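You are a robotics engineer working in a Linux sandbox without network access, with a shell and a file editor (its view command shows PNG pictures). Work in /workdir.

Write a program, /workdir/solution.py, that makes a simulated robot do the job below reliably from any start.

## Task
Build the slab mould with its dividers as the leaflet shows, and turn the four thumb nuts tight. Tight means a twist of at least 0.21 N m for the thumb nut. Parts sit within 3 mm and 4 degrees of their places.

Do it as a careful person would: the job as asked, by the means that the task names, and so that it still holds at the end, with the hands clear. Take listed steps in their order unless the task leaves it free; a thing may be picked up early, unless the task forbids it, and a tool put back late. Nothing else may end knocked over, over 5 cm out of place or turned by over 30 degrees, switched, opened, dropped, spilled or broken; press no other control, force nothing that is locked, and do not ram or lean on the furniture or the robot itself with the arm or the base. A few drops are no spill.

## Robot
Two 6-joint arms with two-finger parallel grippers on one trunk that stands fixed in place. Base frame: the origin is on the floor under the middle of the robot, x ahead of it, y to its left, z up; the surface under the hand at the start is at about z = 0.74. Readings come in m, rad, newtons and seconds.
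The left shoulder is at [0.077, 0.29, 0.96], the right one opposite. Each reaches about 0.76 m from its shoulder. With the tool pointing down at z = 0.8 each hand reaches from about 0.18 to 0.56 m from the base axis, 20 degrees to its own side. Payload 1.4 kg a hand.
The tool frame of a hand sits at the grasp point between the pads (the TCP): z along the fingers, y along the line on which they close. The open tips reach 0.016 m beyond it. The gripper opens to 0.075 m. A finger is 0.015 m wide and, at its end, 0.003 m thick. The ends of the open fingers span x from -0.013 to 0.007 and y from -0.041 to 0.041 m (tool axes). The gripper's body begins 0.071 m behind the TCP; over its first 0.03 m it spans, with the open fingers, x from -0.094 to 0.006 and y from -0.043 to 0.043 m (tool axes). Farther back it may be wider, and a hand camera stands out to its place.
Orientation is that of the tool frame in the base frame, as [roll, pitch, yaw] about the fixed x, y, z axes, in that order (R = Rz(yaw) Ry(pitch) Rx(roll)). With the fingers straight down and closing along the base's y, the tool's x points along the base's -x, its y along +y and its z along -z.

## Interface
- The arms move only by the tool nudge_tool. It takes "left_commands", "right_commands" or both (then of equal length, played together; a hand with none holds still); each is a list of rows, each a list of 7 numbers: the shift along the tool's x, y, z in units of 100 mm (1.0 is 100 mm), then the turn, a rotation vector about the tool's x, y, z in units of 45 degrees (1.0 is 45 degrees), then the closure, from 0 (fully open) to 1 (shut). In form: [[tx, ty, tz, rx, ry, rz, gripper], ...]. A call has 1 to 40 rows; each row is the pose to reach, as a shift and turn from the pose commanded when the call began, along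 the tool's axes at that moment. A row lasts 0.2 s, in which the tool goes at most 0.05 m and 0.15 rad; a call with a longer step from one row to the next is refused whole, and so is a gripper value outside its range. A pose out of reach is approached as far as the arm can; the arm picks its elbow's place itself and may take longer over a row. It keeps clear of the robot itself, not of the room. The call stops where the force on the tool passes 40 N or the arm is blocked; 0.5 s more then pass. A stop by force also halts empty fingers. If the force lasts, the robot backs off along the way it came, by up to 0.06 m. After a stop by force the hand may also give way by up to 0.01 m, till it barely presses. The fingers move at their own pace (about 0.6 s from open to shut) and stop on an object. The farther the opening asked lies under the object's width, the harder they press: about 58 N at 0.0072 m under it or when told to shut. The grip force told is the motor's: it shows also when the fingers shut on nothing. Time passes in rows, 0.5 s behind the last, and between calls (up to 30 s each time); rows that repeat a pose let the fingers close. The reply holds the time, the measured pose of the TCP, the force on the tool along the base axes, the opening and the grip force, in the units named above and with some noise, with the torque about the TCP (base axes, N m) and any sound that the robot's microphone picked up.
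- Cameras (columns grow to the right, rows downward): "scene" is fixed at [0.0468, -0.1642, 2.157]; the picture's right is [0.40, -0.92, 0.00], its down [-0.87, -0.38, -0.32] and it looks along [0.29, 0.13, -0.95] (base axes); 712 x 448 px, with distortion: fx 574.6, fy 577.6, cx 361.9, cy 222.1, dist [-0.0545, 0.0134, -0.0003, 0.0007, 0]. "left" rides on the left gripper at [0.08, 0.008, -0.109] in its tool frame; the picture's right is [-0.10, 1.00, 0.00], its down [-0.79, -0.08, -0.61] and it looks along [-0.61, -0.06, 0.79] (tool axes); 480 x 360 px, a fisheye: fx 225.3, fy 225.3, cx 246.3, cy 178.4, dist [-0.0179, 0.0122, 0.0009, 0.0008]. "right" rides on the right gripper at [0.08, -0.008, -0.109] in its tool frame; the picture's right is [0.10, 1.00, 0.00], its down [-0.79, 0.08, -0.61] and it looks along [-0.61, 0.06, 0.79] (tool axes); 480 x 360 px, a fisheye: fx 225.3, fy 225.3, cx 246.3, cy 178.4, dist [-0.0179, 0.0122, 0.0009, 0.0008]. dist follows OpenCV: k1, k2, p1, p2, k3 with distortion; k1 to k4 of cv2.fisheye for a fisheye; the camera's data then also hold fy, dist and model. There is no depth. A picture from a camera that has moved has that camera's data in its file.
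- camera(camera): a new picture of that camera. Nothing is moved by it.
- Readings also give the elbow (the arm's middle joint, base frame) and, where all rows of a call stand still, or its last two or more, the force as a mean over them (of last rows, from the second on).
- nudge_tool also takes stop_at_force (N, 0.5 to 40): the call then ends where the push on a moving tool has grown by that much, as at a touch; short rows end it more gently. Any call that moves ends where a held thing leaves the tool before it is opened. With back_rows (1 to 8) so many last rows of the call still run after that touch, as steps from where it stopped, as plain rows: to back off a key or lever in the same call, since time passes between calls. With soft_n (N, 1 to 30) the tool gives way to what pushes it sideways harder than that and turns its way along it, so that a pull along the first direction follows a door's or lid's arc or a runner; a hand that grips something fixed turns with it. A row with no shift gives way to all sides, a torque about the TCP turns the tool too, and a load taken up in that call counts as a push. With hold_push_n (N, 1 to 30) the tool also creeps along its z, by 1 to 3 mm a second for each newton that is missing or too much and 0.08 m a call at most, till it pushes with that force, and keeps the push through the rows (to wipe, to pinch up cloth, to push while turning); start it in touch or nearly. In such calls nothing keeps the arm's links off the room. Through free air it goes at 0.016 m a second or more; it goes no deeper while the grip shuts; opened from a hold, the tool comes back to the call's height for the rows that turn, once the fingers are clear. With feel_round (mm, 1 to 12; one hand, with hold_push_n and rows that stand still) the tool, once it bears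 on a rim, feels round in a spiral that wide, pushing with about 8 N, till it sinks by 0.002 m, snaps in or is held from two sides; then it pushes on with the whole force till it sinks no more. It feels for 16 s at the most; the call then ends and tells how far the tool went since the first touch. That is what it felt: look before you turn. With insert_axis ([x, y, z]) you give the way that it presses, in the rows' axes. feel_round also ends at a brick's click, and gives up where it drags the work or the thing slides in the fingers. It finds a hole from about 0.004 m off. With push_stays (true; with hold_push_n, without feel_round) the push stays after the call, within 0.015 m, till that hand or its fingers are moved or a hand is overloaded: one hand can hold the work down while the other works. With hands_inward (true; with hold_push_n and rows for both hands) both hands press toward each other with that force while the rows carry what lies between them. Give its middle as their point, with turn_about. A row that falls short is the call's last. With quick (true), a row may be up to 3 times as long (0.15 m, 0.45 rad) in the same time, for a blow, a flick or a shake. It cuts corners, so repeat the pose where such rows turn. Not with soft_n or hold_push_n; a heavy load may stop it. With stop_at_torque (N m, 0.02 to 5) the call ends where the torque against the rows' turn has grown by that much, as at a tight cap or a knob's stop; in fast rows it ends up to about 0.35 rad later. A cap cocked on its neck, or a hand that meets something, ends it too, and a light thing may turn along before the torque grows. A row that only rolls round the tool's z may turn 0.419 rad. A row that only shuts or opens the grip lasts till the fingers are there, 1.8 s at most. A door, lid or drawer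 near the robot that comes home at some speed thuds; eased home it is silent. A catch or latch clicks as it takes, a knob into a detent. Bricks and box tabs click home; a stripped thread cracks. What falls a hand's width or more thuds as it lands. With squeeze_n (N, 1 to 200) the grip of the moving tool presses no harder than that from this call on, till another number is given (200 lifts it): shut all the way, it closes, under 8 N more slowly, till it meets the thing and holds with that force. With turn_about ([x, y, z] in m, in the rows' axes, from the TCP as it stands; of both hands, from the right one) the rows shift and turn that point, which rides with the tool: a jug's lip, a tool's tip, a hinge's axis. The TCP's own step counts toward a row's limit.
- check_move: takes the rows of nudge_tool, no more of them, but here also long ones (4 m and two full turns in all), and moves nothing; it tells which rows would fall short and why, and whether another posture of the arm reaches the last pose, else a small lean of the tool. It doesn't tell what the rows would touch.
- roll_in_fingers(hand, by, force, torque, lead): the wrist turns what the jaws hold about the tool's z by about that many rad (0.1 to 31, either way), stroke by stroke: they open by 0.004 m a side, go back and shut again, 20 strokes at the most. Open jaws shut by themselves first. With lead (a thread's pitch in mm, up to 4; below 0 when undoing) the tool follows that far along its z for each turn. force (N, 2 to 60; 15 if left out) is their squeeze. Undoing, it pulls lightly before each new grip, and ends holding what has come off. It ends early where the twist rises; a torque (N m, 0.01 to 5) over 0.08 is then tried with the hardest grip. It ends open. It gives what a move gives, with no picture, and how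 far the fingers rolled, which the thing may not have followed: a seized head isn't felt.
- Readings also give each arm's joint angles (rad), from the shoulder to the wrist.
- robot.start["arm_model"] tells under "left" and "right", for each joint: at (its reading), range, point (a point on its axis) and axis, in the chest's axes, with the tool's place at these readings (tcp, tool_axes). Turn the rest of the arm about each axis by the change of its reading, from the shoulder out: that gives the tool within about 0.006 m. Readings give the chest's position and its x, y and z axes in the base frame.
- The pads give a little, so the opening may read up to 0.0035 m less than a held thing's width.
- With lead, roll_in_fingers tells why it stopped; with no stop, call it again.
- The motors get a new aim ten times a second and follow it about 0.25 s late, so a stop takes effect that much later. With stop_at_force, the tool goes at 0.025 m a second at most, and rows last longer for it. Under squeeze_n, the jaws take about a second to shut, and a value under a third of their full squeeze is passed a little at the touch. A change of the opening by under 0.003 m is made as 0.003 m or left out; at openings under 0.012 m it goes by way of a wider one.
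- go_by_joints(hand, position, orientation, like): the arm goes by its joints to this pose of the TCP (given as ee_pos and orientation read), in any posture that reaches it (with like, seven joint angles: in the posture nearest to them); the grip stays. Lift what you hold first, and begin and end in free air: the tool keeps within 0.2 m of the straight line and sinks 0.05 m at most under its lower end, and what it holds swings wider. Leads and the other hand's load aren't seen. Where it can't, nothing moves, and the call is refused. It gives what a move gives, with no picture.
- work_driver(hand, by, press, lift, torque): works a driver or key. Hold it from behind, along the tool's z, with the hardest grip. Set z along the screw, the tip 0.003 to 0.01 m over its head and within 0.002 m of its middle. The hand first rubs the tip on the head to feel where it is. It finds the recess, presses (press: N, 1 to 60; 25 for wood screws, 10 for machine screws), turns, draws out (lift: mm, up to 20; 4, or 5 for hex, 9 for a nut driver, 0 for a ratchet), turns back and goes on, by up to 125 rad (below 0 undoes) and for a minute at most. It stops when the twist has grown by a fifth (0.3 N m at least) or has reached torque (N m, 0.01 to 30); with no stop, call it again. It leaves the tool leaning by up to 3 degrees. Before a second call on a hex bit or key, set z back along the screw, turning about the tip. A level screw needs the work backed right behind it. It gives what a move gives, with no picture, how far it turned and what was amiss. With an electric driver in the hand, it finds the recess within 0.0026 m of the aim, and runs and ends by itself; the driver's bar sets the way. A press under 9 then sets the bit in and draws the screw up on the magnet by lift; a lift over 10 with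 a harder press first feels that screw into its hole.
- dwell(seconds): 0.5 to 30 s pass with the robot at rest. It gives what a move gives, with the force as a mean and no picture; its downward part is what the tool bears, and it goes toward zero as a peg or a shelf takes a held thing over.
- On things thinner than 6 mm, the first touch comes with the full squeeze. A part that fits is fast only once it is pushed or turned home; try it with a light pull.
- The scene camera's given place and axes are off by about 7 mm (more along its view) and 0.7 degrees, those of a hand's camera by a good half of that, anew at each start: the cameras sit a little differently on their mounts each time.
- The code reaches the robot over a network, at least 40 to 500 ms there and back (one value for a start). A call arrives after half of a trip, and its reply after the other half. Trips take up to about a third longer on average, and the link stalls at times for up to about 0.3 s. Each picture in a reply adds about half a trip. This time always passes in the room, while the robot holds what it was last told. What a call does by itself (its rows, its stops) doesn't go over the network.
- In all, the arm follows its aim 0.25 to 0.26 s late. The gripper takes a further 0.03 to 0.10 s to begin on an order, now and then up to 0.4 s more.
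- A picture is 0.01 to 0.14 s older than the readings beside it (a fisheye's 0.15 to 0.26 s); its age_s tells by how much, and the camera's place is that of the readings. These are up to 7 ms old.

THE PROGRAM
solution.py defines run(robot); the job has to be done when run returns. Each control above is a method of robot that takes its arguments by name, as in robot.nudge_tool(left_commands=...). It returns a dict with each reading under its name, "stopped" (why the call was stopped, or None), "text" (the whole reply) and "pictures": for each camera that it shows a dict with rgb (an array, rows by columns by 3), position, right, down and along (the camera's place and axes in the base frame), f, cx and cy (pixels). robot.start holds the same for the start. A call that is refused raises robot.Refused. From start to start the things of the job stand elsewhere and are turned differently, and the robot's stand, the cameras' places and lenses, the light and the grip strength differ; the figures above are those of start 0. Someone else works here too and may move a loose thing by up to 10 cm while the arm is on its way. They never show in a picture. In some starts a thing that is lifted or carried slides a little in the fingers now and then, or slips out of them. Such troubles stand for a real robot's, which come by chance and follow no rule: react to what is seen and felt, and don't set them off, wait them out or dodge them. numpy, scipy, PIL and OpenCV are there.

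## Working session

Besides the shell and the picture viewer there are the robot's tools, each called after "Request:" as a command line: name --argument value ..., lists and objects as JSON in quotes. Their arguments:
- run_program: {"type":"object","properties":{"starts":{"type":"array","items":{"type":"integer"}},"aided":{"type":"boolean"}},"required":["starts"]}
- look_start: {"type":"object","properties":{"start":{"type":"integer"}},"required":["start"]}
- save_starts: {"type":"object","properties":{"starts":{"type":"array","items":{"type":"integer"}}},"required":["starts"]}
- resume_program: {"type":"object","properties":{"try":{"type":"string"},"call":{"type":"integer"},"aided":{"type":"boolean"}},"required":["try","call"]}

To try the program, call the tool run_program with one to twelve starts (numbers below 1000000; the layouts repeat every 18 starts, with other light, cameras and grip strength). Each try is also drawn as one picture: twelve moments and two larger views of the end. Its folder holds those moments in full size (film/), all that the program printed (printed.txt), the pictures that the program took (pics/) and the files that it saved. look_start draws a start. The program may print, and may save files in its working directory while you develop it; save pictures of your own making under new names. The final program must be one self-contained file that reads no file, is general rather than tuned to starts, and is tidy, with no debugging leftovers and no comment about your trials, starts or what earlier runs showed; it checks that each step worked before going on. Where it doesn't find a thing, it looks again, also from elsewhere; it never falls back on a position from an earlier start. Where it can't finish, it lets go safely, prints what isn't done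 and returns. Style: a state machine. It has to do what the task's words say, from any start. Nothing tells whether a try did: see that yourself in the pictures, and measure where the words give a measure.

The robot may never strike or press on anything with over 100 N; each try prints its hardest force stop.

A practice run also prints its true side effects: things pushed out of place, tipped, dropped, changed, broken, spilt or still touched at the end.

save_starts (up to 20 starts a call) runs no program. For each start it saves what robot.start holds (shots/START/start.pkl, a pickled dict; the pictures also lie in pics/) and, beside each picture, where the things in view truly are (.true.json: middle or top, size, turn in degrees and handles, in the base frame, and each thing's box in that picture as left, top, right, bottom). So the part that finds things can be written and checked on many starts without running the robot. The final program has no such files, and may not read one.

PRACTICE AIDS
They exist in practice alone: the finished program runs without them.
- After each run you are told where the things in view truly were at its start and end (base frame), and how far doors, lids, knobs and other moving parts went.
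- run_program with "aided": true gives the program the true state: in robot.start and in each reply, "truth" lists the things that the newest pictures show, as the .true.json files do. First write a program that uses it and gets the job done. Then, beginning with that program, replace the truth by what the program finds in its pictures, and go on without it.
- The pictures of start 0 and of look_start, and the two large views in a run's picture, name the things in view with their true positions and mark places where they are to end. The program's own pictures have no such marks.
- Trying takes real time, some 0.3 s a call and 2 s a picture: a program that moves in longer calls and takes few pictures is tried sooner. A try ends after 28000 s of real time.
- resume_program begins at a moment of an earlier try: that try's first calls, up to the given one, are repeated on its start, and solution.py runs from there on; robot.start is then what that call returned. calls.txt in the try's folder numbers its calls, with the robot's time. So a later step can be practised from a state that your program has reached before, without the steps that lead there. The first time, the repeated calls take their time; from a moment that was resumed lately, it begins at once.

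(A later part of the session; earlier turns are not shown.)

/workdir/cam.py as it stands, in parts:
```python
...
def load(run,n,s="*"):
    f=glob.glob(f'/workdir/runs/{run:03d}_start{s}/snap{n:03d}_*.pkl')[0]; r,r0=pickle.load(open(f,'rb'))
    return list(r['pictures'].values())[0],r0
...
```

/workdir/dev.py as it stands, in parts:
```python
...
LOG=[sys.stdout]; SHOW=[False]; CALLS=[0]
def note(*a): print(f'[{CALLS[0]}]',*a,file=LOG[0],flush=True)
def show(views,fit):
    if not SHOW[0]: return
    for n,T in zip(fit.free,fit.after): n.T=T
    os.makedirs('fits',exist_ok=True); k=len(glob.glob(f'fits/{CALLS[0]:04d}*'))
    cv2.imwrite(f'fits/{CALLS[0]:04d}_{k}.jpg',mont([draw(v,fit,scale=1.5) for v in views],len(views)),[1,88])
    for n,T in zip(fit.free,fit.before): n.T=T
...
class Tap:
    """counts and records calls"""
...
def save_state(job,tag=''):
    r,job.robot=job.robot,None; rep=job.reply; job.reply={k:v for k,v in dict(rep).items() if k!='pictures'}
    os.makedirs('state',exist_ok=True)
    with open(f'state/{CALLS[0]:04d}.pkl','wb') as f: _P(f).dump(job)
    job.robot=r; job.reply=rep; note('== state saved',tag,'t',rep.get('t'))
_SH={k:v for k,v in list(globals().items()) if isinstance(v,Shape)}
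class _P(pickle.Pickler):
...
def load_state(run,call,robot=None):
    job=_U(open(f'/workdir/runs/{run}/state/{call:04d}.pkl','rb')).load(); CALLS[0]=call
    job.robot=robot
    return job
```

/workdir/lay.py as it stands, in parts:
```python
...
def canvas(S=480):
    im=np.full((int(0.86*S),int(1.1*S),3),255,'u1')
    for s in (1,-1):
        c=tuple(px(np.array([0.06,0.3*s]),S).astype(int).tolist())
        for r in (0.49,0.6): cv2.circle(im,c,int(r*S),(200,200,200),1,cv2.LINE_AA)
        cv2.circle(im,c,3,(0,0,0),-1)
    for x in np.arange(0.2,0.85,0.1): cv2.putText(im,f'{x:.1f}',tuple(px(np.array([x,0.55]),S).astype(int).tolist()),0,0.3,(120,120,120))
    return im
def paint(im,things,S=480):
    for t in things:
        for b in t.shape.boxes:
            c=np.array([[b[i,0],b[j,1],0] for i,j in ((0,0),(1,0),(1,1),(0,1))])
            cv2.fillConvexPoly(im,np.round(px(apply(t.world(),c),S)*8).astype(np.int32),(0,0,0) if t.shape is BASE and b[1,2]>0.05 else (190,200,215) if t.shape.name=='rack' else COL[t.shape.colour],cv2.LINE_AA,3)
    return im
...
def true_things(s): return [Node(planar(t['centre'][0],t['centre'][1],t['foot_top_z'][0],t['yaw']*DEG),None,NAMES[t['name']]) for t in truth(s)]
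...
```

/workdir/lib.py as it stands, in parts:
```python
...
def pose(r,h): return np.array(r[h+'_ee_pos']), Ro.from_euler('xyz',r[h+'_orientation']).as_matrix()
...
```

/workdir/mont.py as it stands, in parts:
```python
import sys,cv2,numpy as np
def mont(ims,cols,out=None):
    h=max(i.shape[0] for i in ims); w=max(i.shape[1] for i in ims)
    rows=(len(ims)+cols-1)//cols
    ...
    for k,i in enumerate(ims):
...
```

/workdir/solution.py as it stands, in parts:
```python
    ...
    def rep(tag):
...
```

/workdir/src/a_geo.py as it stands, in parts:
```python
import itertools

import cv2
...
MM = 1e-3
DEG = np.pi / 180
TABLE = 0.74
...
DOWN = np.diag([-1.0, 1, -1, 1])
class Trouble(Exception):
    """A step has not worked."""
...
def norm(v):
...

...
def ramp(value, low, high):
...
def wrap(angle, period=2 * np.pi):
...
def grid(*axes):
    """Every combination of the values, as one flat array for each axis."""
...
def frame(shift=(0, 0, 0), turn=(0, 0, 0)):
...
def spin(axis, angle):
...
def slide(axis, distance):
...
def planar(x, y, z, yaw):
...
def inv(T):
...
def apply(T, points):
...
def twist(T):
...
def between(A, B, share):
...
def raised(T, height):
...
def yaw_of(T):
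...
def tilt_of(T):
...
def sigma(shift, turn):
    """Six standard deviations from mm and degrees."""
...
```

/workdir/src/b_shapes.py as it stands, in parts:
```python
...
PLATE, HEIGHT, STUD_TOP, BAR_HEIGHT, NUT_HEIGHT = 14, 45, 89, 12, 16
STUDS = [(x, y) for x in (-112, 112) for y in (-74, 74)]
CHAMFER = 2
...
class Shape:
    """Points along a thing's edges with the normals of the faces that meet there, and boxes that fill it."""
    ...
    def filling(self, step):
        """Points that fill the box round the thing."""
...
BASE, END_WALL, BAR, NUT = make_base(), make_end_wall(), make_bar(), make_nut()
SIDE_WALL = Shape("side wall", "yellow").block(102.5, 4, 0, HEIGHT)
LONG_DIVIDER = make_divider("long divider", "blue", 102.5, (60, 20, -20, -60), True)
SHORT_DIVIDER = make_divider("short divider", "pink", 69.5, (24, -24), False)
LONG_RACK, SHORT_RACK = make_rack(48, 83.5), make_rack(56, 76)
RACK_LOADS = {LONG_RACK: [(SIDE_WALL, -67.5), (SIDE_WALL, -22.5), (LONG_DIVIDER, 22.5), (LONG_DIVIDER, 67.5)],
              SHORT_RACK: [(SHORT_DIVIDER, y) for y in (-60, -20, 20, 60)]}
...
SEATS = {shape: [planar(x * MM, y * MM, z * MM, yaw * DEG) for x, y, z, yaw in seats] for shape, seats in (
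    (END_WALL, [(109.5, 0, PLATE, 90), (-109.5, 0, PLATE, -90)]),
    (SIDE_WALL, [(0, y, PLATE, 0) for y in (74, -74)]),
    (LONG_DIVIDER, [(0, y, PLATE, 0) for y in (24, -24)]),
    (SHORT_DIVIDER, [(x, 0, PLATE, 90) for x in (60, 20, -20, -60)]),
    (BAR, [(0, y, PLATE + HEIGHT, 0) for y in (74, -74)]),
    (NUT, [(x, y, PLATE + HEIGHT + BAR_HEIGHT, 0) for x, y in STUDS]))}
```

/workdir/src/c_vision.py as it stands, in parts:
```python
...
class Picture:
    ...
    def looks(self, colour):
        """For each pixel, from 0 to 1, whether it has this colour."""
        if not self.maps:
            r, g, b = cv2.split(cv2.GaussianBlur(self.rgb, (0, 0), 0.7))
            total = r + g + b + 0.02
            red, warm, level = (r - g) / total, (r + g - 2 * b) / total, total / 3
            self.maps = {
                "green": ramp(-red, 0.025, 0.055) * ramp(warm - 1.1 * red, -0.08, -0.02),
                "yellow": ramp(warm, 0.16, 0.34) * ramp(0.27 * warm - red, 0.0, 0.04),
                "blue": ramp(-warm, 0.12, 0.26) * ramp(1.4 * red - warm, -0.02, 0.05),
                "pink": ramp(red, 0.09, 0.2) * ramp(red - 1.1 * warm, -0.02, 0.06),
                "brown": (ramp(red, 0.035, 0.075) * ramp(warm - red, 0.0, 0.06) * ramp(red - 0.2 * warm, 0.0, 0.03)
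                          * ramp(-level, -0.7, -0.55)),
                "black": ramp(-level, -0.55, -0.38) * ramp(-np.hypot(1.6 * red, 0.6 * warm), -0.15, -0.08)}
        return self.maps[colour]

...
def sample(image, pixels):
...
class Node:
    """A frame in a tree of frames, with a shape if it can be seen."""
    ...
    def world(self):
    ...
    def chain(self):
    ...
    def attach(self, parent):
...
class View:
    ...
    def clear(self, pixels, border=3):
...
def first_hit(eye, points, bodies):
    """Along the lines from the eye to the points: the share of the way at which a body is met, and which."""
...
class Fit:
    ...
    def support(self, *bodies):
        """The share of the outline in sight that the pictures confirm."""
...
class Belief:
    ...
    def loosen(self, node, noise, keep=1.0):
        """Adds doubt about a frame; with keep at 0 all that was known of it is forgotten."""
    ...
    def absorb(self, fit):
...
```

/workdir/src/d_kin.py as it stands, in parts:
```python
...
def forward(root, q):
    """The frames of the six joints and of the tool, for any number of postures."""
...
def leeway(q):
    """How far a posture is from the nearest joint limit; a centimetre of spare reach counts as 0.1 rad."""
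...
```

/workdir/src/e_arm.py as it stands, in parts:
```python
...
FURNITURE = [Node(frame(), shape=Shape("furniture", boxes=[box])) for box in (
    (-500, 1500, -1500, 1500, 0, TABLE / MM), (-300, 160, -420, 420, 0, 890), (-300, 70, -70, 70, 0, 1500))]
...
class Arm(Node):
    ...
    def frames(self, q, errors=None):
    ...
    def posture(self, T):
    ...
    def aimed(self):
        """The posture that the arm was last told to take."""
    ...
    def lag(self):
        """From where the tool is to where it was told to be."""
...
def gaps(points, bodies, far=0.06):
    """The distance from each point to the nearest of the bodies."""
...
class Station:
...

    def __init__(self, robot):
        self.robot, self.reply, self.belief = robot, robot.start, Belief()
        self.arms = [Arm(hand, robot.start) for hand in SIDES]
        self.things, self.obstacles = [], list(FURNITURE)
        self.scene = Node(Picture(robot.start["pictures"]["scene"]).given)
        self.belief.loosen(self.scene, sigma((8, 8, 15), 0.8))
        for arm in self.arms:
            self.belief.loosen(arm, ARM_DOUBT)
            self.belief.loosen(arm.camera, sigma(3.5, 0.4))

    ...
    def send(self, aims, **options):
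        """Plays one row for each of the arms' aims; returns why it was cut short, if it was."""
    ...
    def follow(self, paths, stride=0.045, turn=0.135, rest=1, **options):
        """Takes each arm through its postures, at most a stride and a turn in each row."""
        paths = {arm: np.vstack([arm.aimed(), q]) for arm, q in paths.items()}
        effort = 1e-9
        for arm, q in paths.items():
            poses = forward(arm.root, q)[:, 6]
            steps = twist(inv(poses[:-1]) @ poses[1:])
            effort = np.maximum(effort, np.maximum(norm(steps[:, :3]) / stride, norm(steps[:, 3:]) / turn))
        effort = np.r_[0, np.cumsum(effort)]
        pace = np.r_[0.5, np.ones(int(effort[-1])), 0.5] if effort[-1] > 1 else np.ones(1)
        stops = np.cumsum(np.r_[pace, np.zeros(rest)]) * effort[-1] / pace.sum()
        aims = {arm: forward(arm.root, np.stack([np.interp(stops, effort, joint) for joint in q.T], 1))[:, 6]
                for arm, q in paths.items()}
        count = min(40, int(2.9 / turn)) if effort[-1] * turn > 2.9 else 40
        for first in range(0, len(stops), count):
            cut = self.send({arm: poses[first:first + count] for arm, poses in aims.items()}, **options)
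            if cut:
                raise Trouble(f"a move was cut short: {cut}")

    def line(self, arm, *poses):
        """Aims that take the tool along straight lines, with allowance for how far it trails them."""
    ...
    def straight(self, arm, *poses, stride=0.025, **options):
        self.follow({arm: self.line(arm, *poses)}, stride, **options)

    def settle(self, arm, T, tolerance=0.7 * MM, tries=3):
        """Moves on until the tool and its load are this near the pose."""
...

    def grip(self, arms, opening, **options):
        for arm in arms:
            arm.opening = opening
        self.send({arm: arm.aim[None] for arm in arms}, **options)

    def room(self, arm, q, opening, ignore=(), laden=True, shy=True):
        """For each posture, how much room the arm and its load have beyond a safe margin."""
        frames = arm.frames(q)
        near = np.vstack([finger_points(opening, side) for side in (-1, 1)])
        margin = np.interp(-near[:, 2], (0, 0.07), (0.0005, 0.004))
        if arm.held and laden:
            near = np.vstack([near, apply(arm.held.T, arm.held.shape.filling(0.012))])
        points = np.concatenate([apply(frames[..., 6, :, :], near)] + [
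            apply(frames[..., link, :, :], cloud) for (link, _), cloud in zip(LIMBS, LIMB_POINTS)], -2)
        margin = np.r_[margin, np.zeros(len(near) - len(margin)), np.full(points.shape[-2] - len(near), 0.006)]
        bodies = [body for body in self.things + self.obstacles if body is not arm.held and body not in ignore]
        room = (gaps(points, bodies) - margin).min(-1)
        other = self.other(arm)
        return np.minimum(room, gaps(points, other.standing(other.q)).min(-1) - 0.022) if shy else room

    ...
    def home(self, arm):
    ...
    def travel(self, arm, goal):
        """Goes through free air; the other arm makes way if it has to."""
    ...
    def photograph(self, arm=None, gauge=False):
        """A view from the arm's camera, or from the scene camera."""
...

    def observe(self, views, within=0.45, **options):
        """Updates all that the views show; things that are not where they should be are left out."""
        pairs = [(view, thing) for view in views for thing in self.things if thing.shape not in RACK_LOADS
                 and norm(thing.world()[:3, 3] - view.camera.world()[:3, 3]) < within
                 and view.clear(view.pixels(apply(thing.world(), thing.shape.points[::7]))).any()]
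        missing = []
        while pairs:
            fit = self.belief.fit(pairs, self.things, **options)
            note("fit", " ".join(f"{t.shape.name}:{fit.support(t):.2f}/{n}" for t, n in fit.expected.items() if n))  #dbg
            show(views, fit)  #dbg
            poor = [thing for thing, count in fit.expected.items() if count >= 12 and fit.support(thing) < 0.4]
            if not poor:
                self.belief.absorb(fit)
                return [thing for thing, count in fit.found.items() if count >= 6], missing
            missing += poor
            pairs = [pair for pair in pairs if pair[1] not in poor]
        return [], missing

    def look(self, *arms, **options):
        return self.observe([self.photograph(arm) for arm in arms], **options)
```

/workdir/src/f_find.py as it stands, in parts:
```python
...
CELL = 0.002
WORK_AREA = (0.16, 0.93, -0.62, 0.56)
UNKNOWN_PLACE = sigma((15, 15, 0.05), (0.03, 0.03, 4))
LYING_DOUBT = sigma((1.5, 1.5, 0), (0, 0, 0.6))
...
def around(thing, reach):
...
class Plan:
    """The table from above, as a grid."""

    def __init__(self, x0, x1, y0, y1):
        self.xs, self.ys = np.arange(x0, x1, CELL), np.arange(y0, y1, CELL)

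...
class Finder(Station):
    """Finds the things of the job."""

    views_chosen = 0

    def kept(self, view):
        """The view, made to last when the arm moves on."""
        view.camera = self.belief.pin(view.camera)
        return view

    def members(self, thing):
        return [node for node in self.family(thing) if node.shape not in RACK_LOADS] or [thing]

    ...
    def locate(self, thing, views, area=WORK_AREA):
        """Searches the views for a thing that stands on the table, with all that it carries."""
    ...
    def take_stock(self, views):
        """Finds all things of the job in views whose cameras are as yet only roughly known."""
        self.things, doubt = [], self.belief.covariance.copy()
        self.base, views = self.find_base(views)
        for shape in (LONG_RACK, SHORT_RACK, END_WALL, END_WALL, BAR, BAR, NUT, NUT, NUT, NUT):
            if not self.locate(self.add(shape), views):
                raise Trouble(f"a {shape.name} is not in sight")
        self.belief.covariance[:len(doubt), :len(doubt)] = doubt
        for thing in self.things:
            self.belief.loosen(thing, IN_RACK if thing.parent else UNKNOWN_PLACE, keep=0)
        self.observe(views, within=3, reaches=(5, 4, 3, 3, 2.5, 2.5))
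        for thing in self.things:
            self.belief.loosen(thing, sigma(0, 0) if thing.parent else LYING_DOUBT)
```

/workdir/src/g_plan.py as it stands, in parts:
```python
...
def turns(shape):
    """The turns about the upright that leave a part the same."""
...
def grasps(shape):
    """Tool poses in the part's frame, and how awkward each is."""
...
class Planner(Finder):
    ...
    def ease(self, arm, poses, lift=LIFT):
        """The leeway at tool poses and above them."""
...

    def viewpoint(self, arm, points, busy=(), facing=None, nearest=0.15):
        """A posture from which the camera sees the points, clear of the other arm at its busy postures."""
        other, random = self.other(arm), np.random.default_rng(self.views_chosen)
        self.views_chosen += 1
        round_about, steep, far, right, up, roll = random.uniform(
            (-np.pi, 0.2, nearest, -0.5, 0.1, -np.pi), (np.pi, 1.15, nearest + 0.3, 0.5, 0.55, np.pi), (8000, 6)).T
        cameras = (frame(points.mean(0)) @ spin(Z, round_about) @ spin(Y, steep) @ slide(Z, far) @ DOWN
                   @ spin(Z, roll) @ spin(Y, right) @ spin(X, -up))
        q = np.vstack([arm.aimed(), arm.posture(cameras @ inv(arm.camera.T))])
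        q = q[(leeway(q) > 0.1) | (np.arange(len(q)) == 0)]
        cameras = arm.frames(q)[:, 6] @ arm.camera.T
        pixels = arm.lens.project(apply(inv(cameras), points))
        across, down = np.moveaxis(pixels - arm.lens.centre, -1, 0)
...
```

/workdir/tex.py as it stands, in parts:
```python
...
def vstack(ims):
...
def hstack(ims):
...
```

```bash
cd /workdir/runs/013_start11; grep -v "] fit" log.txt | cut -c1-330 | head -90
```

```text
[41]    TRUE thumb nut [0.346, 0.201, 0.827] -12.0 0 [0.819, 0.835]
[42] down [ 1.1  0.4 78.5] 20 lag [ 1.1 -1.1 -2.8] [  1.   7.   2. -13.  -5.  -2.] F [-0.5, -0.4, 10.0] [-0.07, -0.15, -0.05] 26.9 58.1 76.7
[43]    TRUE thumb nut [0.346, 0.201, 0.827] -12.0 0 [0.819, 0.835]
[44] down [ 1.3  0.6 78. ] 20 lag [ 1.2 -1.3 -4.3] [  0.   9.   7. -22.  -5.  -2.] F [-1.3, -0.3, 14.3] [-0.11, -0.01, -0.04] 26.9 58.5 78.9
[45]    TRUE thumb nut [0.346, 0.201, 0.827] -12.0 0 [0.819, 0.835]
[46] down [ 1.   0.5 77.8] 20 lag [ 1.1 -1.  -6.1] [  1.  12.  11. -29.  -5.  -3.] F [-0.7, 0.3, 16.2] [-0.13, 0.04, 0.01] 26.9 57.9 81.0
[47]    TRUE thumb nut [0.346, 0.201, 0.827] -12.0 0 [0.819, 0.835]
[48] down [ 1.1  0.7 77.6] 20 lag [ 1.3 -1.  -7.9] [  2.  17.  12. -35.  -7.  -1.] F [0.9, -0.9, 21.5] [-0.2, 0.1, 0.01] 26.9 57.8 83.1
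[49]    TRUE thumb nut [0.346, 0.201, 0.827] -12.0 0 [0.819, 0.835]
[51] back [-1.1  0.2 78.8] 167 lag [0.2 1.4 0.7] [ 5. -3.  1.  1. -0.  3.] F [1.3, 0.3, -0.7] [-0.01, 0.01, -0.01] 41.8 0.1 89.1
[52] shut [-0.4  0.2 78.8] 167 lag [0.2 0.6 0.6] [ 1. -3.  0.  0.  2.  2.] F [-0.4, 0.2, 0.6] [0.01, 0.02, 0.0] 27.2 14.4 91.3
[54] turned [-0.9 -0.7 77.8] -27 lag [-0.6  0.9  0.2] [ 3.  1. -2.  9. -2. 12.] F [-0.6, -0.4, -0.8] [-0.07, -0.04, 0.01] 27.2 14.4 96.0
[55]    TRUE thumb nut [0.346, 0.201, 0.826] 155.0 0 [0.818, 0.834]
[58] back [-1.4 -0.9 78.6] 167 lag [-0.8  1.3 -0.6] [ 1.  1.  1.  3.  5. -3.] F [1.5, 0.0, 0.1] [0.01, -0.03, -0.02] 42.2 0.1 102.7
[59] shut [-0.3  0.2 78. ] 167 lag [0.2 0.2 0. ] [-1. -1.  1. -1.  3. -1.] F [-1.6, -0.6, -0.2] [-0.09, -0.1, 0.03] 26.9 13.4 104.9
[61] turned [-0.9 -0.5 77.2] -27 lag [-0.3  1.  -0.2] [ 5.  2. -3.  9. -4. 17.] F [0.6, -0.2, -0.2] [-0.01, 0.01, 0.02] 26.9 12.8 109.7
[62]    TRUE thumb nut [0.346, 0.201, 0.826] -41.0 0 [0.818, 0.834]
[65] back [-0.9  0.6 78.2] 167 lag [ 0.7  0.8 -0.2] [ 1.  2. -2.  1.  3. -3.] F [-0.3, 0.1, 0.2] [-0.04, -0.05, 0.01] 41.8 0.0 116.2
[66] shut [-1.   0.4 77.7] 167 lag [0.5 0.9 0.3] [ 2.  3. -5.  6.  3.  0.] F [0.4, 0.0, -0.3] [0.0, 0.0, -0.01] 27.2 13.4 118.4
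[68] turned [ 0.1 -0.7 76.7] -27 lag [-0.6 -0.1  0.3] [-1. -0. -1.  6.  0.  9.] F [0.8, -0.8, 4.1] [-0.03, 0.0, 0.02] 27.2 13.6 123.2
[69]    TRUE thumb nut [0.346, 0.201, 0.825] 126.0 0 [0.817, 0.833]
[72] back [-1.3 -0.1 76.9] 167 lag [-0.   1.3  0.1] [ 4. -1.  1.  1.  1. -1.] F [-0.1, 0.7, 0.0] [-0.01, 0.0, -0.02] 42.2 0.0 129.7
[73] shut [-0.6  0.4 76.9] 167 lag [0.4 0.5 0.1] [ 0. -0. -1.  1.  3. -2.] F [1.0, -0.4, -0.8] [0.02, -0.01, 0.0] 26.9 14.9 132.1
[75] turned [-0.5 -0.6 76.2] -27 lag [-0.6  0.4 -0.2] [-1. -3.  5. -1.  3.  9.] F [0.3, -0.2, 1.0] [-0.07, -0.1, 0.06] 26.9 14.1 136.9
[76]    TRUE thumb nut [0.346, 0.201, 0.825] -69.0 0 [0.817, 0.833]
[79] back [-1.5 -0.8 76.7] 167 lag [-0.7  1.5  0.3] [ 2. -3.  2.  4.  3. -6.] F [0.5, 0.1, -0.3] [0.01, 0.0, 0.0] 41.8 0.1 143.5
[80] shut [-1.4  0.5 76.7] 167 lag [0.5 1.3 0.3] [ 3. -2.  0. -0.  3.  1.] F [-0.2, 0.5, -0.1] [0.01, -0.03, -0.01] 27.2 14.7 145.7
[82] turned [ 0.1 -0.8 76. ] -27 lag [-0.7 -0.  -0. ] [ 1. -1.  1.  3. -4.  9.] F [0.5, -0.4, 1.0] [0.0, -0.01, 0.04] 26.9 13.9 150.5
[83]    TRUE thumb nut [0.346, 0.201, 0.824] 98.0 0 [0.816, 0.832]
[86] back [-0.8 -0.  75.9] 167 lag [-0.   0.8  0.1] [ 2. -1.  0.  1.  1. -1.] F [0.0, 0.0, -0.3] [0.0, 0.01, 0.02] 42.2 0.1 157.0
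[87] shut [ 0.1  0.6 75.5] 167 lag [ 0.6 -0.2  0.5] [-2.  1. -5.  4.  3. -3.] F [-0.8, -0.3, 0.3] [0.02, 0.03, -0.02] 26.9 13.8 159.2
[89] turned [-0.7 -0.5 74.7] -27 lag [-0.5  0.7  0.3] [ 1. -2.  1.  3.  1.  9.] F [0.0, -0.9, 1.6] [0.08, 0.15, 0.01] 26.9 13.5 164.0
[90]    TRUE thumb nut [0.346, 0.202, 0.824] -96.0 0 [0.816, 0.832]
[93] back [-1.3  0.7 75.9] 167 lag [0.7 1.2 0.1] [ 3. -2.  2. -3.  3. -4.] F [-0.3, -0.1, 0.6] [-0.03, -0.03, -0.01] 42.2 0.1 170.5
[94] shut [-1.1  0.7 75.9] 167 lag [0.7 1.  0.1] [ 2. -1.  1. -2.  3.  0.] F [0.2, -0.7, 0.1] [-0.01, -0.03, -0.03] 26.9 13.5 172.7
[96] turned [ 0.3 -0.5 75.2] -27 lag [-0.4 -0.2 -0.2] [ 1.  2. -2.  5. -3.  6.] F [1.0, 0.2, 0.0] [-0.05, -0.1, 0.02] 26.9 13.4 177.5
[97]    TRUE thumb nut [0.346, 0.202, 0.823] 72.0 0 [0.815, 0.831]
[100] back [-0.7  0.8 74. ] 167 lag [0.8 0.6 1. ] [ 1. -3. -2.  3.  3. -5.] F [0.3, -0.3, 0.2] [-0.04, 0.01, 0.01] 41.8 0.1 184.0
[101] shut [-0.4  0.7 74.1] 167 lag [0.8 0.3 0.9] [ 1.  2. -7.  7.  1.  2.] F [0.6, -0.7, 0.8] [0.0, 0.05, -0.02] 27.2 14.7 186.4
[103] turned [-0.2 -0.4 73.4] -27 lag [-0.3  0.2  0.6] [ 1.  1. -4. 11. -2. 14.] F [-0.1, -0.5, 0.9] [-0.04, -0.02, 0.04] 27.2 14.7 191.2
[104]    TRUE thumb nut [0.346, 0.202, 0.823] -122.0 0 [0.815, 0.831]
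[107] back [-1.   0.8 74. ] 167 lag [0.8 1.  1. ] [ 3. -2. -2.  3.  1.  1.] F [0.9, -1.1, 0.1] [0.02, -0.02, 0.0] 42.2 0.0 197.7
[108] shut [-1.1  0.7 73.9] 167 lag [0.7 1.1 1.1] [ 4. -2. -2.  3.  1.  5.] F [0.0, -0.6, -0.1] [0.01, 0.01, -0.04] 26.9 13.4 199.9
[110] turned [ 0.1 -1.  73.2] -27 lag [-1.  -0.   0.8] [ 1. -6.  4.  2. -4.  8.] F [-0.6, -0.3, -1.6] [0.02, -0.11, 0.0] 26.5 13.2 204.7
[111]    TRUE thumb nut [0.346, 0.202, 0.822] 45.0 0 [0.814, 0.83]
[114] back [-0.6 -1.3 75. ] 167 lag [-1.2  0.5 -1. ] [-2.  1.  2.  2.  5. -6.] F [1.0, -0.2, -0.9] [-0.03, 0.01, -0.01] 41.5 0.1 211.2
[115] shut [-0.7  0.8 74.8] 167 lag [ 0.8  0.6 -0.8] [ 1.  1.  1. -5.  3. -3.] F [1.2, -0.2, 0.4] [-0.03, -0.03, 0.02] 27.2 14.7 213.4
[117] turned [-0.2 -0.5 73.7] -27 lag [-0.4  0.3 -0.7] [ 4. -1.  4. -0. -6. 18.] F [0.9, -0.7, -0.7] [-0.03, -0.13, 0.03] 27.2 14.8 218.2
[118]    TRUE thumb nut [0.346, 0.202, 0.822] -148.0 0 [0.814, 0.83]
[121] back [-2.3  0.4 73.5] 167 lag [0.4 2.3 0.5] [ 7. -3.  2. -0.  1.  3.] F [-0.2, 0.0, -0.7] [-0.04, -0.02, -0.03] 42.2 0.0 224.7
[122] shut [-1.3  0.9 73.6] 167 lag [0.9 1.2 0.4] [ 3. -3.  1. -3.  3.  2.] F [-0.4, -0.2, 0.0] [-0.05, 0.09, 0.01] 26.5 12.7 227.1
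[124] turned [ 0.  -0.7 72.4] -27 lag [-0.6  0.   0.6] [ 1. -3.  1.  6. -4. 15.] F [1.0, -0.2, 0.5] [-0.08, -0.06, 0.04] 26.5 12.4 231.9
[125]    TRUE thumb nut [0.346, 0.202, 0.821] 18.0 0 [0.813, 0.829]
[128] back [-1.9  0.8 71.8] 167 lag [0.8 1.9 1.2] [ 5. -4. -1.  2.  3.  4.] F [0.9, -0.4, -0.1] [0.02, 0.02, -0.02] 41.5 0.1 238.4
[129] shut [-1.8  1.1 72. ] 167 lag [1.1 1.8 1. ] [ 5. -4.  0. -1.  3.  2.] F [-0.2, 0.6, 0.8] [0.02, -0.01, 0.03] 27.2 15.3 240.6
[131] turned [-0.1 -0.4 71.8] -26 lag [-0.3  0.1  0.2] [ 1. -1. -0.  7. -2. 24.] F [0.4, 0.0, 0.2] [0.0, -0.01, 0.16] 27.2 11.5 247.0
[132]    TRUE thumb nut [0.346, 0.202, 0.821] -5.0 0 [0.813, 0.829]
[135] back [-0.9  1.7 72.7] 167 lag [1.7 0.9 0.3] [ 4.  1. -3. -1.  1. -4.] F [0.9, -0.5, 0.3] [-0.02, 0.0, -0.01] 42.2 0.0 253.6
[136] shut [-0.4  0.9 73.1] 167 lag [ 0.9  0.4 -0.1] [ 1.  2. -3.  0.  1. -2.] F [0.8, -0.1, 0.2] [-0.03, 0.11, -0.09] 26.9 15.2 256.0
[138] turned [ 0.  -0.1 72.1] -26 lag [-0.1  0.  -0.1] [ 1. -5.  7. -3. -2. 28.] F [0.3, -1.0, 0.1] [0.0, -0.04, 0.19] 27.2 8.9 261.6
[139]    TRUE thumb nut [0.345, 0.202, 0.821] -6.0 0 [0.813, 0.829]
[142] back [-1.4  0.6 71.7] 167 lag [0.6 1.3 1.3] [ 2. -5. -1.  3.  4. -2.] F [0.7, -0.5, -0.2] [-0.01, -0.02, -0.01] 42.2 0.1 268.2
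[143] shut [-0.4  1.  72. ] 167 lag [0.9 0.4 1. ] [ 1. -5.  2. -3.  1. -1.] F [0.4, -1.2, -0.2] [0.03, 0.0, 0.0] 26.9 14.3 270.4
[145] turned [ 0.2 -0.  71.7] -26 lag [-0.  -0.1  0.3] [ 3. -4.  3.  2. -6. 29.] F [0.4, -0.1, 0.3] [-0.01, -0.03, 0.13] 27.2 8.8 276.0
[146]    TRUE thumb nut [0.345, 0.202, 0.821] -7.0 0 [0.813, 0.829]
[149] back [-1.8  0.8 72.5] 167 lag [0.7 1.7 0.5] [ 3. -4.  2. -3.  6.  0.] F [-0.1, 0.0, -0.4] [0.0, 0.02, -0.03] 42.2 0.0 282.8
[150] shut [-1.5  1.7 73. ] 167 lag [1.7 1.4 0. ] [ 4.  0. -1. -4.  3.  3.] F [-0.4, -0.6, 0.5] [-0.04, 0.08, -0.09] 26.9 15.1 284.9
[152] nudge_tool t: 291.0 | left_ee_pos: [0.3379, 0.1843, 0.8315] | left_orientation: [3.129, 0.119, 1.063] | left_wrist_force: [0.8, -1.2, 1.6] | left_ft_torque: [-0.02, 0.01, 0.01] | left_gripper_width: 0.0146 | left_gripper_force: 0.7 | left_joint angles: [0.475, 0.255, 0.0, 2.143, 0.735 ...  position: [0.0001, -0.0, 0.9599] 
[152] a move was cut short: stopped in row 5 (left hand): the held thing left the tool; the commanded pose is now the measured one
[152] turned [-14.1   7.8  72.2] -27 lag [0. 0. 0.] [0. 0. 0. 0. 0. 0.] F [0.8, -1.2, 1.6] [-0.02, 0.01, 0.01] 14.6 0.7 291.0
[153]    TRUE thumb nut [0.345, 0.203, 0.821] -10.0 0 [0.813, 0.829]
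[156] back [ 3.2 -0.2 72.8] 167 lag [-0.3 -3.1  0.2] [-7.  2. -3.  2. -6. -7.] F [0.5, -0.5, -0.8] [0.0, 0.0, -0.02] 42.2 0.0 297.9
[157] shut [ 3.7 -0.  73.2] 168 lag [-0.1 -3.5 -0.2] [-7.  5. -4.  0. -9. -3.] F [-0.1, -0.4, -0.5] [0.0, 0.02, 0.02] 27.2 13.0 300.1
[158] nudge_tool t: 302.9 | left_ee_pos: [0.3637, 0.1952, 0.831] | left_orientation: [3.091, 0.162, 2.757] | left_wrist_force: [1.3, -0.8, 1.3] | left_ft_torque: [-0.02, 0.0, 0.08] | left_gripper_width: 0.0112 | left_gripper_force: 0.1 | left_joint angles: [0.36, 0.351, 0.0, 2.014, 0.611, 1 ...  [0.0001, -0.0001, 0.9599] | chest
[158] a move was cut short: stopped in row 7 (left hand): the held thing left the tool; the commanded pose is now the measured one
[158] turned [ -1.6 -16.3  72.8] 70 lag [0. 0. 0.] [0. 0. 0. 0. 0. 0.] F [1.3, -0.8, 1.3] [-0.02, 0.0, 0.08] 11.2 0.1 302.9
[159]    TRUE thumb nut [0.346, 0.203, 0.821] -12.0 0 [0.813, 0.829]
[161] back [-0.9  0.1 72.6] 167 lag [0.1 0.8 0.4] [ -0.   0.  -3.   7.   5. -10.] F [1.2, -1.2, -0.1] [0.01, -0.03, 0.02] 42.5 0.0 307.6
[162] shut [-0.8  0.9 72.5] 167 lag [0.9 0.8 0.5] [ 3. -0. -2.  2.  1. -3.] F [-0.4, -0.1, -0.3] [-0.08, 0.01, -0.05] 27.2 14.7 310.0
[164] turned [ 3.2 -1.3 71.6] -26 lag [-1.2 -3.   0.4] [ -5.   1.  -5.   9. -11.  13.] F [-0.2, -0.9, 3.3] [0.05, -0.03, 0.09] 26.9 10.6 317.3
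[165]    TRUE thumb nut [0.346, 0.204, 0.821] -12.0 0 [0.813, 0.829]
[168] back [-0.   0.8 72.6] 167 lag [ 0.8 -0.1  0.4] [-1.  2. -5.  4.  3. -3.] F [1.3, 0.5, 0.8] [-0.02, 0.01, 0.01] 41.8 0.0 323.8
[169] shut [-0.1  1.  73.5] 167 lag [ 1.   0.  -0.5] [-1.  2. -1. -3.  3. -4.] F [-0.4, 0.1, 1.6] [0.03, -0.02, 0.0] 27.2 13.7 326.0
[171] turned [ 1.3  0.  72.3] -27 lag [ 0.1 -1.1 -0.3] [ 1.  2. -2.  3. -8. 14.] F [1.9, -0.3, -0.4] [0.09, 0.05, 0.11] 26.9 9.7 332.9
[172]    TRUE thumb nut [0.345, 0.204, 0.821] -12.0 0 [0.813, 0.829]
[172] == state saved  t 332.9
```

```bash
cd /workdir; export OMP_NUM_THREADS=1 OPENBLAS_NUM_THREADS=1; cat > fake.py <<'E'
from dev import *
from lay import true_things,canvas,paint,px
class FakeRobot:
    def __init__(s,n): s.start=pickle.load(open(f'/workdir/shots/{n}/start.pkl','rb'))
def fake(n,cls=None):
    st=(cls or Handler)(FakeRobot(n)); th=true_things(n)
    st.base=[t for t in th if t.shape is BASE][0]
    for rack,loads in RACK_LOADS.items():
        parts=[t for t in th if t.shape in [s for s,_ in loads]]
        c=np.mean([t.T[:3,3] for t in parts],0); yaw=yaw_of(parts[0].T)
        if len(parts)<4: print('rack incomplete',n)
        r=Node(planar(c[0],c[1],TABLE,yaw),None,rack); th.append(r)
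        for t in parts: t.attach(r)
    st.things=th
    for a in st.arms: a.q=st.home(a); a.aim=forward(a.root,a.q)[6]; a.T=a.frames(a.q)[6]
    return st
E
cat > t13.py <<'E'
from fake import *
LOG[0]=open('/dev/null','w')
for n in range(18):
    st=fake(n); out=[]
    B=planar(min(st.base.T[0,3],0.44),np.clip(st.base.T[1,3],-0.04,0.04),TABLE,-np.pi/2)
    for t in st.things:
        if t.shape not in SEATS: continue
        poses,aw=grasps(t.shape)
        e=np.array([st.ease(a,t.world()@poses,0.03) for a in st.arms])
        if t.shape is NUT:
            if e.max()<0.03: out.append(f'NUT none {t.T[:2,3]}')
            continue
        seats=np.array([B@S@turns(t.shape) for S in SEATS[t.shape]])
        es=np.array([st.ease(a,seats[:,:,None]@poses) for a in st.arms]).max(2)
        ok=np.minimum(es,e[:,None])>0.03
        best=np.where(ok,aw,99).min((0,2))
        if best.max()>2.5:
            g=np.where(e>0.03,aw,99).min()
            out.append(f'{t.shape.name[:6]}({t.world()[0,3]:.2f},{t.world()[1,3]:.2f}) '+('NONE' if g==99 else f'any {g:.1f} direct {best.round(1)}'))
    print(n,' | '.join(out))
E
python3 t13.py
```

```text
0 clamp (0.59,-0.01) any 2.8 direct [2.8 2.8] | clamp (0.63,0.00) NONE | end wa(0.52,0.20) any 0.0 direct [99.  0.] | end wa(0.57,0.30) any 0.0 direct [99.  0.]
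1 clamp (0.68,-0.10) NONE | clamp (0.73,-0.10) NONE | end wa(0.65,0.10) any 0.8 direct [99.   0.8] | end wa(0.78,0.19) any 3.3 direct [99.   3.3] | long d(0.60,-0.41) NONE
2 clamp (0.62,0.08) NONE | clamp (0.67,-0.01) NONE | end wa(0.68,0.29) any 1.0 direct [ 1. 99.]
3 clamp (0.63,-0.12) NONE | clamp (0.68,-0.10) NONE | end wa(0.60,0.13) any 4.5 direct [99.   4.5] | end wa(0.66,0.15) NONE
4 clamp (0.67,-0.34) any 2.9 direct [2.9 2.9] | clamp (0.73,-0.05) NONE | end wa(0.58,0.19) any 4.4 direct [ 4.4 99. ] | end wa(0.78,0.24) any 2.8 direct [99.   2.8]
5 clamp (0.69,0.06) NONE | clamp (0.73,0.10) NONE | end wa(0.60,0.35) any 0.1 direct [99.   0.4] | end wa(0.72,0.34) NONE | long d(0.64,-0.18) NONE
6 clamp (0.63,-0.05) NONE | end wa(0.38,0.30) any 0.0 direct [ 1. 99.] | end wa(0.55,0.21) any 0.0 direct [99.  0.]
7 clamp (0.63,0.07) NONE | clamp (0.68,0.05) NONE | end wa(0.63,0.31) NONE
8 clamp (0.69,-0.12) NONE | clamp (0.73,-0.10) NONE | end wa(0.58,0.13) any 0.2 direct [ 1. 99.] | end wa(0.79,0.20) any 5.0 direct [ 5. 99.] | long d(0.59,-0.40) NONE
9 clamp (0.63,-0.05) NONE | clamp (0.68,-0.05) NONE | end wa(0.62,0.20) NONE
10 clamp (0.64,-0.05) NONE | clamp (0.68,-0.05) NONE | end wa(0.71,0.21) any 1.3 direct [99.   1.3]
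11 clamp (0.60,0.11) NONE | end wa(0.60,0.35) NONE
12 clamp (0.64,-0.10) NONE | clamp (0.68,-0.10) NONE | end wa(0.65,0.14) NONE
13 clamp (0.63,0.00) NONE
14 clamp (0.63,-0.05) NONE | clamp (0.68,-0.05) NONE | end wa(0.62,0.20) NONE
15 clamp (0.67,-0.12) NONE | clamp (0.73,-0.10) NONE | end wa(0.63,0.15) NONE | end wa(0.68,0.13) NONE | long d(0.61,-0.41) NONE
16 clamp (0.64,-0.12) NONE | clamp (0.68,-0.10) NONE | end wa(0.64,0.15) NONE
17 clamp (0.68,-0.05) NONE | clamp (0.72,-0.11) NONE | end wa(0.69,0.19) NONE | long d(0.63,-0.31) NONE
```

```bash
cd /workdir; export OMP_NUM_THREADS=1 OPENBLAS_NUM_THREADS=1; cat > t14.py <<'E'
from fake import *
st=fake(0); L,R=st.arms
print('cols: end(left only) end(any) side(right) long(right) short(left) bar(any) | nut tilt for 150deg stroke')
for x in (0.40,0.42,0.44,0.46,0.48):
  for y in (-0.11,-0.06,0,0.06,0.11):
    B=planar(x,y,TABLE,-np.pi/2); row=[]
    for shape,arms in ((END_WALL,[L]),(END_WALL,[L,R]),(SIDE_WALL,[R]),(LONG_DIVIDER,[R]),(SHORT_DIVIDER,[L]),(BAR,[L,R])):
        poses,aw=grasps(shape); seats=np.array([B@S@turns(shape) for S in SEATS[shape]])
        es=np.array([st.ease(a,seats[:,:,None]@poses) for a in arms]).max((0,2))
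        row.append(np.where(es>0.06,aw,99).min(1).max())
    worst=0
    for S in SEATS[NUT]:
        for t in (0,10,20,30,40,99):
            P=raised(B@S@spin(Z,np.arange(72)*5*DEG),0.025)@spin(Y,-t*DEG)@DOWN
            if max((leeway(a.posture(P))>0.04).sum() for a in st.arms)>=30: break
        worst=max(worst,t)
    print(x,y,np.round(row,1),worst)
E
python3 t14.py
```

```text
cols: end(left only) end(any) side(right) long(right) short(left) bar(any) | nut tilt for 150deg stroke
0.4 -0.11 [3.3 0.  0.  0.  1.2 0. ] 10
0.4 -0.06 [1.1 0.  0.  0.  0.3 0. ] 0
0.4 0 [0.2 0.  0.  0.  0.  0.1] 0
0.4 0.06 [0.  0.  0.4 0.  0.  0. ] 0
0.4 0.11 [0.  0.  0.9 0.3 0.  0. ] 10
0.42 -0.11 [4.  0.  0.  0.  1.4 0. ] 20
0.42 -0.06 [1.4 0.  0.  0.  0.4 0. ] 10
0.42 0 [0.3 0.  0.2 0.  0.  0.2] 0
0.42 0.06 [0.  0.  0.7 0.1 0.  0. ] 10
0.42 0.11 [0.  0.  1.2 0.5 0.  0. ] 20
0.44 -0.11 [5.6 0.  0.  0.  1.8 0. ] 40
0.44 -0.06 [1.8 0.  0.  0.  0.7 0. ] 20
0.44 0 [0.5 0.  0.4 0.  0.1 0.5] 10
0.44 0.06 [0.1 0.  1.  0.2 0.  0. ] 20
0.44 0.11 [0.  0.  1.8 0.7 0.  0. ] 40
0.46 -0.11 [99.  0.  0.  0.  2.  0.] 99
0.46 -0.06 [1.9 0.  0.  0.  0.9 0.1] 30
0.46 0 [0.7 0.  0.4 0.1 0.2 0.5] 10
0.46 0.06 [0.1 0.  1.6 0.5 0.  0.1] 30
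0.46 0.11 [0.  0.  2.3 1.  0.  0. ] 99
0.48 -0.11 [99.   0.1  0.1  0.   2.3  0.2] 99
0.48 -0.06 [2.3 0.  0.3 0.  1.1 0.4] 99
0.48 0 [1.  0.  0.9 0.2 0.3 1.1] 30
0.48 0.06 [0.3 0.  2.2 0.9 0.  0.4] 99
0.48 0.11 [0.1 0.1 3.2 1.4 0.  0.2] 99
```

```bash
cd /workdir; python3 - <<'E'
p='src/b_shapes.py'; s=open(p).read()
s=s.replace('''LONG_RACK, SHORT_RACK = make_rack''','''STUD = Shape("stud", boxes=[(-3, 3, -3, 3, PLATE, STUD_TOP)])
LONG_RACK, SHORT_RACK = make_rack''')
s=s.replace('(NUT, [(x, y, PLATE + HEIGHT + BAR_HEIGHT, 0)','(NUT, [(x, y, NUT_SEAT, 0)')
s=s.replace('STUDS = [','THREAD_START, NUT_SEAT = 79, 73\nSTUDS = [')
open(p,'w').write(s)
p='src/c_vision.py'; s=open(p).read()
s=s.replace('''                "black": ramp(''','''                "any": ramp(np.hypot(1.6 * red, 0.6 * warm), 0.06, 0.11) * ramp(level, 0.1, 0.2),
                "black": ramp(''')
open(p,'w').write(s)
p='src/e_arm.py'; s=open(p).read()
s=s.replace('''        count = min(40, int(2.9 / turn)) if effort[-1] * turn > 2.9 else 40
        for first in range(0, len(stops), count):
            cut = self.send({arm: poses[first:first + count] for arm, poses in aims.items()}, **options)
            if cut:
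                raise Trouble(f"a move was cut short: {cut}")
''','''        for first in range(0, len(stops), 40):
            cut = self.send({arm: poses[first:first + 40] for arm, poses in aims.items()}, **options)
            if cut and any(name.startswith("stop_at") for name in options):
                return cut
            if cut:
                raise Trouble(f"a move was cut short: {cut}")
        return None
''')
s=s.replace("        self.follow({arm: self.line(arm, *poses)}, stride, **options)","        return self.follow({arm: self.line(arm, *poses)}, stride, **options)")
s=s.replace('''    def grip(self, arms, opening, **options):
        for arm in arms:
            arm.opening = opening
        self.send({arm: arm.aim[None] for arm in arms}, **options)
''','''    def grip(self, arms, opening, squeeze=200):
        for arm in arms:
            arm.opening = opening
        self.send({arm: arm.aim[None] for arm in arms}, squeeze_n=squeeze)

    def relax(self, arms):
        """Takes the strain out of arms that have pushed or pulled."""
        self.follow({arm: arm.q[None] for arm in arms}, rest=0)
''')
s=s.replace('''        self.things, self.obstacles = [], list(FURNITURE)''','''        self.things, self.obstacles, self.missing = [], list(FURNITURE), []''')
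a=s.index('    def observe(')
s=s[:a]+'''    def observe(self, views, within=0.45, **options):
        """Updates all that the views show and returns it; things that are not where they were are noted as missing."""
        pairs = [(view, thing) for view in views for thing in self.things if thing.shape not in RACK_LOADS
                 and norm(thing.world()[:3, 3] - view.camera.world()[:3, 3]) < within
                 and view.clear(view.pixels(apply(thing.world(), thing.shape.points[::7]))).any()]
        while pairs:
            fit = self.belief.fit(pairs, self.things, **options)
            note("fit", round(fit.surprise, 1), " ".join(f"{t.shape.name[:5]}:{fit.support(t):.2f}/{n}" for t, n in fit.expected.items() if n and (fit.support(t) < 0.8 or t.parent in self.arms)))  #dbg
            show(views, fit)  #dbg
            poor = [thing for thing, count in fit.expected.items() if count >= 12 and fit.support(thing) < 0.4]
            if not poor:
                self.belief.absorb(fit)
                seen = [thing for thing, count in fit.found.items() if count >= 6]
                self.missing = [thing for thing in self.missing if thing not in seen]
                return seen
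            self.missing += [thing for thing in poor if fit.expected[thing] >= 25 and thing not in self.missing]
            pairs = [pair for pair in pairs if pair[1] not in poor]
        return []

    def look(self, *arms, **options):
        return self.observe([self.photograph(arm) for arm in arms], **options)
'''
open(p,'w').write(s)
p='src/f_find.py'; s=open(p).read()
s=s.replace('''    def __init__(self, x0, x1, y0, y1):
        self.xs, self.ys = np.arange(x0, x1, CELL), np.arange(y0, y1, CELL)''','''    def __init__(self, x0, x1, y0, y1, cell=CELL):
        self.xs, self.ys = np.arange(x0, x1, cell), np.arange(y0, y1, cell)''')
s=s.replace('''            self.belief.loosen(thing, sigma(0, 0) if thing.parent else LYING_DOUBT)
''','''            self.belief.loosen(thing, sigma(0, 0) if thing.parent else LYING_DOUBT)
        self.map_table(views)

    def map_table(self, views):
        """Notes the patch of table that the kit covers, the leaflet behind the bars and whatever else stands about."""
        corners = np.vstack([apply(thing.world(), thing.shape.filling(1)) for thing in self.things])[:, :2]
        self.patch = corners.min(0), corners.max(0)
        x, y = max((thing.T[0, 3], thing.T[1, 3]) for thing in self.things if thing.shape is BAR)
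        leaflet = Node(frame((x + 0.028, y, TABLE), (0, 12 * DEG, 0)), shape=Shape("leaflet", boxes=[(0, 99, -225, 225, 0, 330)]))
        self.obstacles = FURNITURE + [leaflet]
        cell = 0.006
        plan = Plan(self.patch[0][0], x + 0.05, self.patch[0][1] - 0.2, self.patch[1][1] + 0.2, cell)
        points, votes, count = plan.points(0.012).reshape(-1, 3), 0, 0
        for view in views:
            pixels = view.pixels(points)
            seen = view.clear(pixels) & (first_hit(view.camera.world()[:3, 3], points, self.things)[0] > 1.1)
            votes, count = votes + seen * sample(view.picture.looks("any"), pixels), count + seen
        strange = (votes > np.maximum(0.7 * count, 1.2)) & (gaps(points, self.things) > 0.02)
        number, labels = cv2.connectedComponents(strange.reshape(len(plan.xs), -1).astype(np.uint8))
        for label in range(1, number):
            spot = points[labels.ravel() == label, :2] / MM
            if len(spot) > 3:
                (x, y), (a, b), angle = cv2.minAreaRect(spot.astype(np.float32))
                shape = Shape("clutter", boxes=[(-a / 2 - 5, a / 2 + 5, -b / 2 - 5, b / 2 + 5, 0, CLUTTER_HEIGHT)])
                self.obstacles.append(Node(planar(x * MM, y * MM, TABLE, angle * DEG), shape=shape))
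''')
s=s.replace('UNKNOWN_PLACE =','CLUTTER_HEIGHT = 70\nUNKNOWN_PLACE =')
open(p,'w').write(s)
p='src/g_plan.py'; s=open(p).read()
vp=s[s.index('    def viewpoint('):]
open(p,'w').write('''# ---------------------------------------------------------------- choosing grasps, places and viewpoints

LIFT = 0.042
LEEWAY = 0.04
# How high over its seat a part meets the rest of the mould, and how high it is brought in.
ENTRY = {END_WALL: 0.075, SIDE_WALL: 0.045, LONG_DIVIDER: 0.045, SHORT_DIVIDER: 0.045, BAR: 0.030, NUT: 0.016}
HOVER = {shape: 0.083 if shape is SIDE_WALL else height + 0.016 for shape, height in ENTRY.items()}

# Tool poses in the thing's frame: as the open hand reaches for it, and once the pads have squared it up.
Grasp = collections.namedtuple("Grasp", "cost arm thing reach hold opening place")


def thickness(shape):
    return 0.028 if shape is NUT else shape.high[1] - shape.low[1]


def turns(shape):
    """The turns about the upright that leave a part the same."""
    return spin(Z, np.arange(0, 360, {NUT: 20, END_WALL: 360}.get(shape, 180)) * DEG)


@functools.cache
def grasps(shape):
    """Ways to take a thing: how awkward each is, its reach, its hold and the opening that it needs."""
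    is_round = shape in (NUT, STUD)
    yaw, along, tilt, lean = grid(np.arange(0, 360, 20 if is_round else 180) * DEG,
                                  [0.0] if is_round else np.linspace(-1, 1, 21) * (shape.high[0] - 0.014),
                                  np.arange(-25, 51, 5) * DEG, np.arange(-40, 41, 8) * DEG if shape is END_WALL else [0.0])
    tips = {NUT: 4, BAR: 2.5, STUD: 66}.get(shape, 22) * MM
    height = tips + 0.016 * np.cos(tilt) + 0.0055 * np.abs(np.sin(tilt))
    hold = planar(0, 0, height, yaw) @ slide(X, along - 0.006 * np.sin(tilt)) @ spin(Y, -tilt) @ DOWN
    reach = slide(Z, tips + 0.011) @ spin(X, lean) @ slide(Z, -tips - 0.011) @ hold
    awkward = (along / 0.04) ** 2 + ((tilt - 5 * DEG) / (30 * DEG)) ** 2 + np.abs(lean) / (6 * DEG)
    return awkward, reach, hold, thickness(shape) + 0.022 + 0.025 * np.abs(np.sin(lean))


@contextlib.contextmanager
def supposing(node, T):
    before, node.T = node.T, T
    try:
        yield
    finally:
        node.T = before


class Planner(Finder):
    """Chooses how to hold things, where to put them and from where to look at them."""

    def loose(self, shape):
        """The parts of a kind that are not on the base, the nearest first."""
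        parts = [thing for thing in self.things if thing.shape is shape and thing.parent is not self.base]
        return sorted(parts, key=lambda thing: thing.world()[0, 3])

    def empty_seats(self, shape):
        placed = [thing.T[:3, 3] for thing in self.things if thing.shape is shape and thing.parent is self.base]
        return [seat for seat in SEATS[shape] if all(norm((seat[:3, 3] - at)[:2]) > 0.01 for at in placed)]

    def ease(self, arm, poses, lift=LIFT):
        """The leeway at tool poses and above them."""
        return np.minimum(leeway(arm.posture(poses)), leeway(arm.posture(raised(poses, lift))))

    def fits(self, arm, pose, opening, ignore, lift=LIFT):
        """Whether the hand can come down to the pose."""
        q = arm.posture(raised(pose, np.linspace(0, lift, 3)))
        return self.room(arm, q, opening, ignore, laden=False, shy=False).min() > 0

    def clearance(self, thing, poses, ignore=()):
        """How far the thing, with what it carries, would stand from all else at each of the poses."""
        family = self.family(thing)
        points = np.vstack([apply(inv(thing.world()) @ node.world(), node.shape.filling(0.015)) for node in family])
        others = [body for body in self.things + self.obstacles[1:] if body not in family and body not in ignore]
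        return gaps(apply(poses, points), others).min(-1)

    # ------------------------------------------------------------ grasps

    def choose_grasp(self, thing, places, lift=LIFT, arms=None, extra=0.0):
        """The handiest grasp that takes the thing to one of the places, or None; each place may cost extra."""
        awkward, reach, hold, opening = grasps(thing.shape)
        ignore, options = [thing, self.base] if thing.shape is STUD else [thing], []
        for arm in arms or self.arms:
            start = self.ease(arm, thing.world() @ reach)
            some = np.flatnonzero(start > LEEWAY)
            some = some[np.argsort(awkward[some])[:max(40000 // len(places), 200)]]
            if len(some):
                ease = np.minimum(start[some], self.ease(arm, places[:, None] @ hold[some], lift))
                cost = awkward[some] + 0.15 / np.clip(ease, LEEWAY, 0.8) + np.reshape(extra, (-1, 1))
                cost[ease < LEEWAY] = np.inf
                options += [(cost[p, g], arm, some[g], p) for g in range(len(some))
                            for p in np.argsort(cost[:, g])[:8] if cost[p, g] < np.inf]
        free, tried = {}, 0
        for cost, arm, g, p in sorted(options, key=lambda option: option[0]):
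            if (arm, g) not in free:
                free[arm, g], tried = self.fits(arm, thing.world() @ reach[g], opening[g], ignore), tried + 1
            if free[arm, g]:
                tried += 1
                if self.fits(arm, places[p] @ hold[g], thickness(thing.shape) + 0.012, ignore, lift):
                    return Grasp(cost, arm, thing, reach[g], hold[g], opening[g], places[p])
            if tried > 250:
                break
        return None

    def grasp_for_seat(self, thing):
        seats = [self.base.world() @ seat @ turns(thing.shape) for seat in self.empty_seats(thing.shape)]
        return self.choose_grasp(thing, np.concatenate(seats), HOVER[thing.shape])

    def spots(self, thing, margin):
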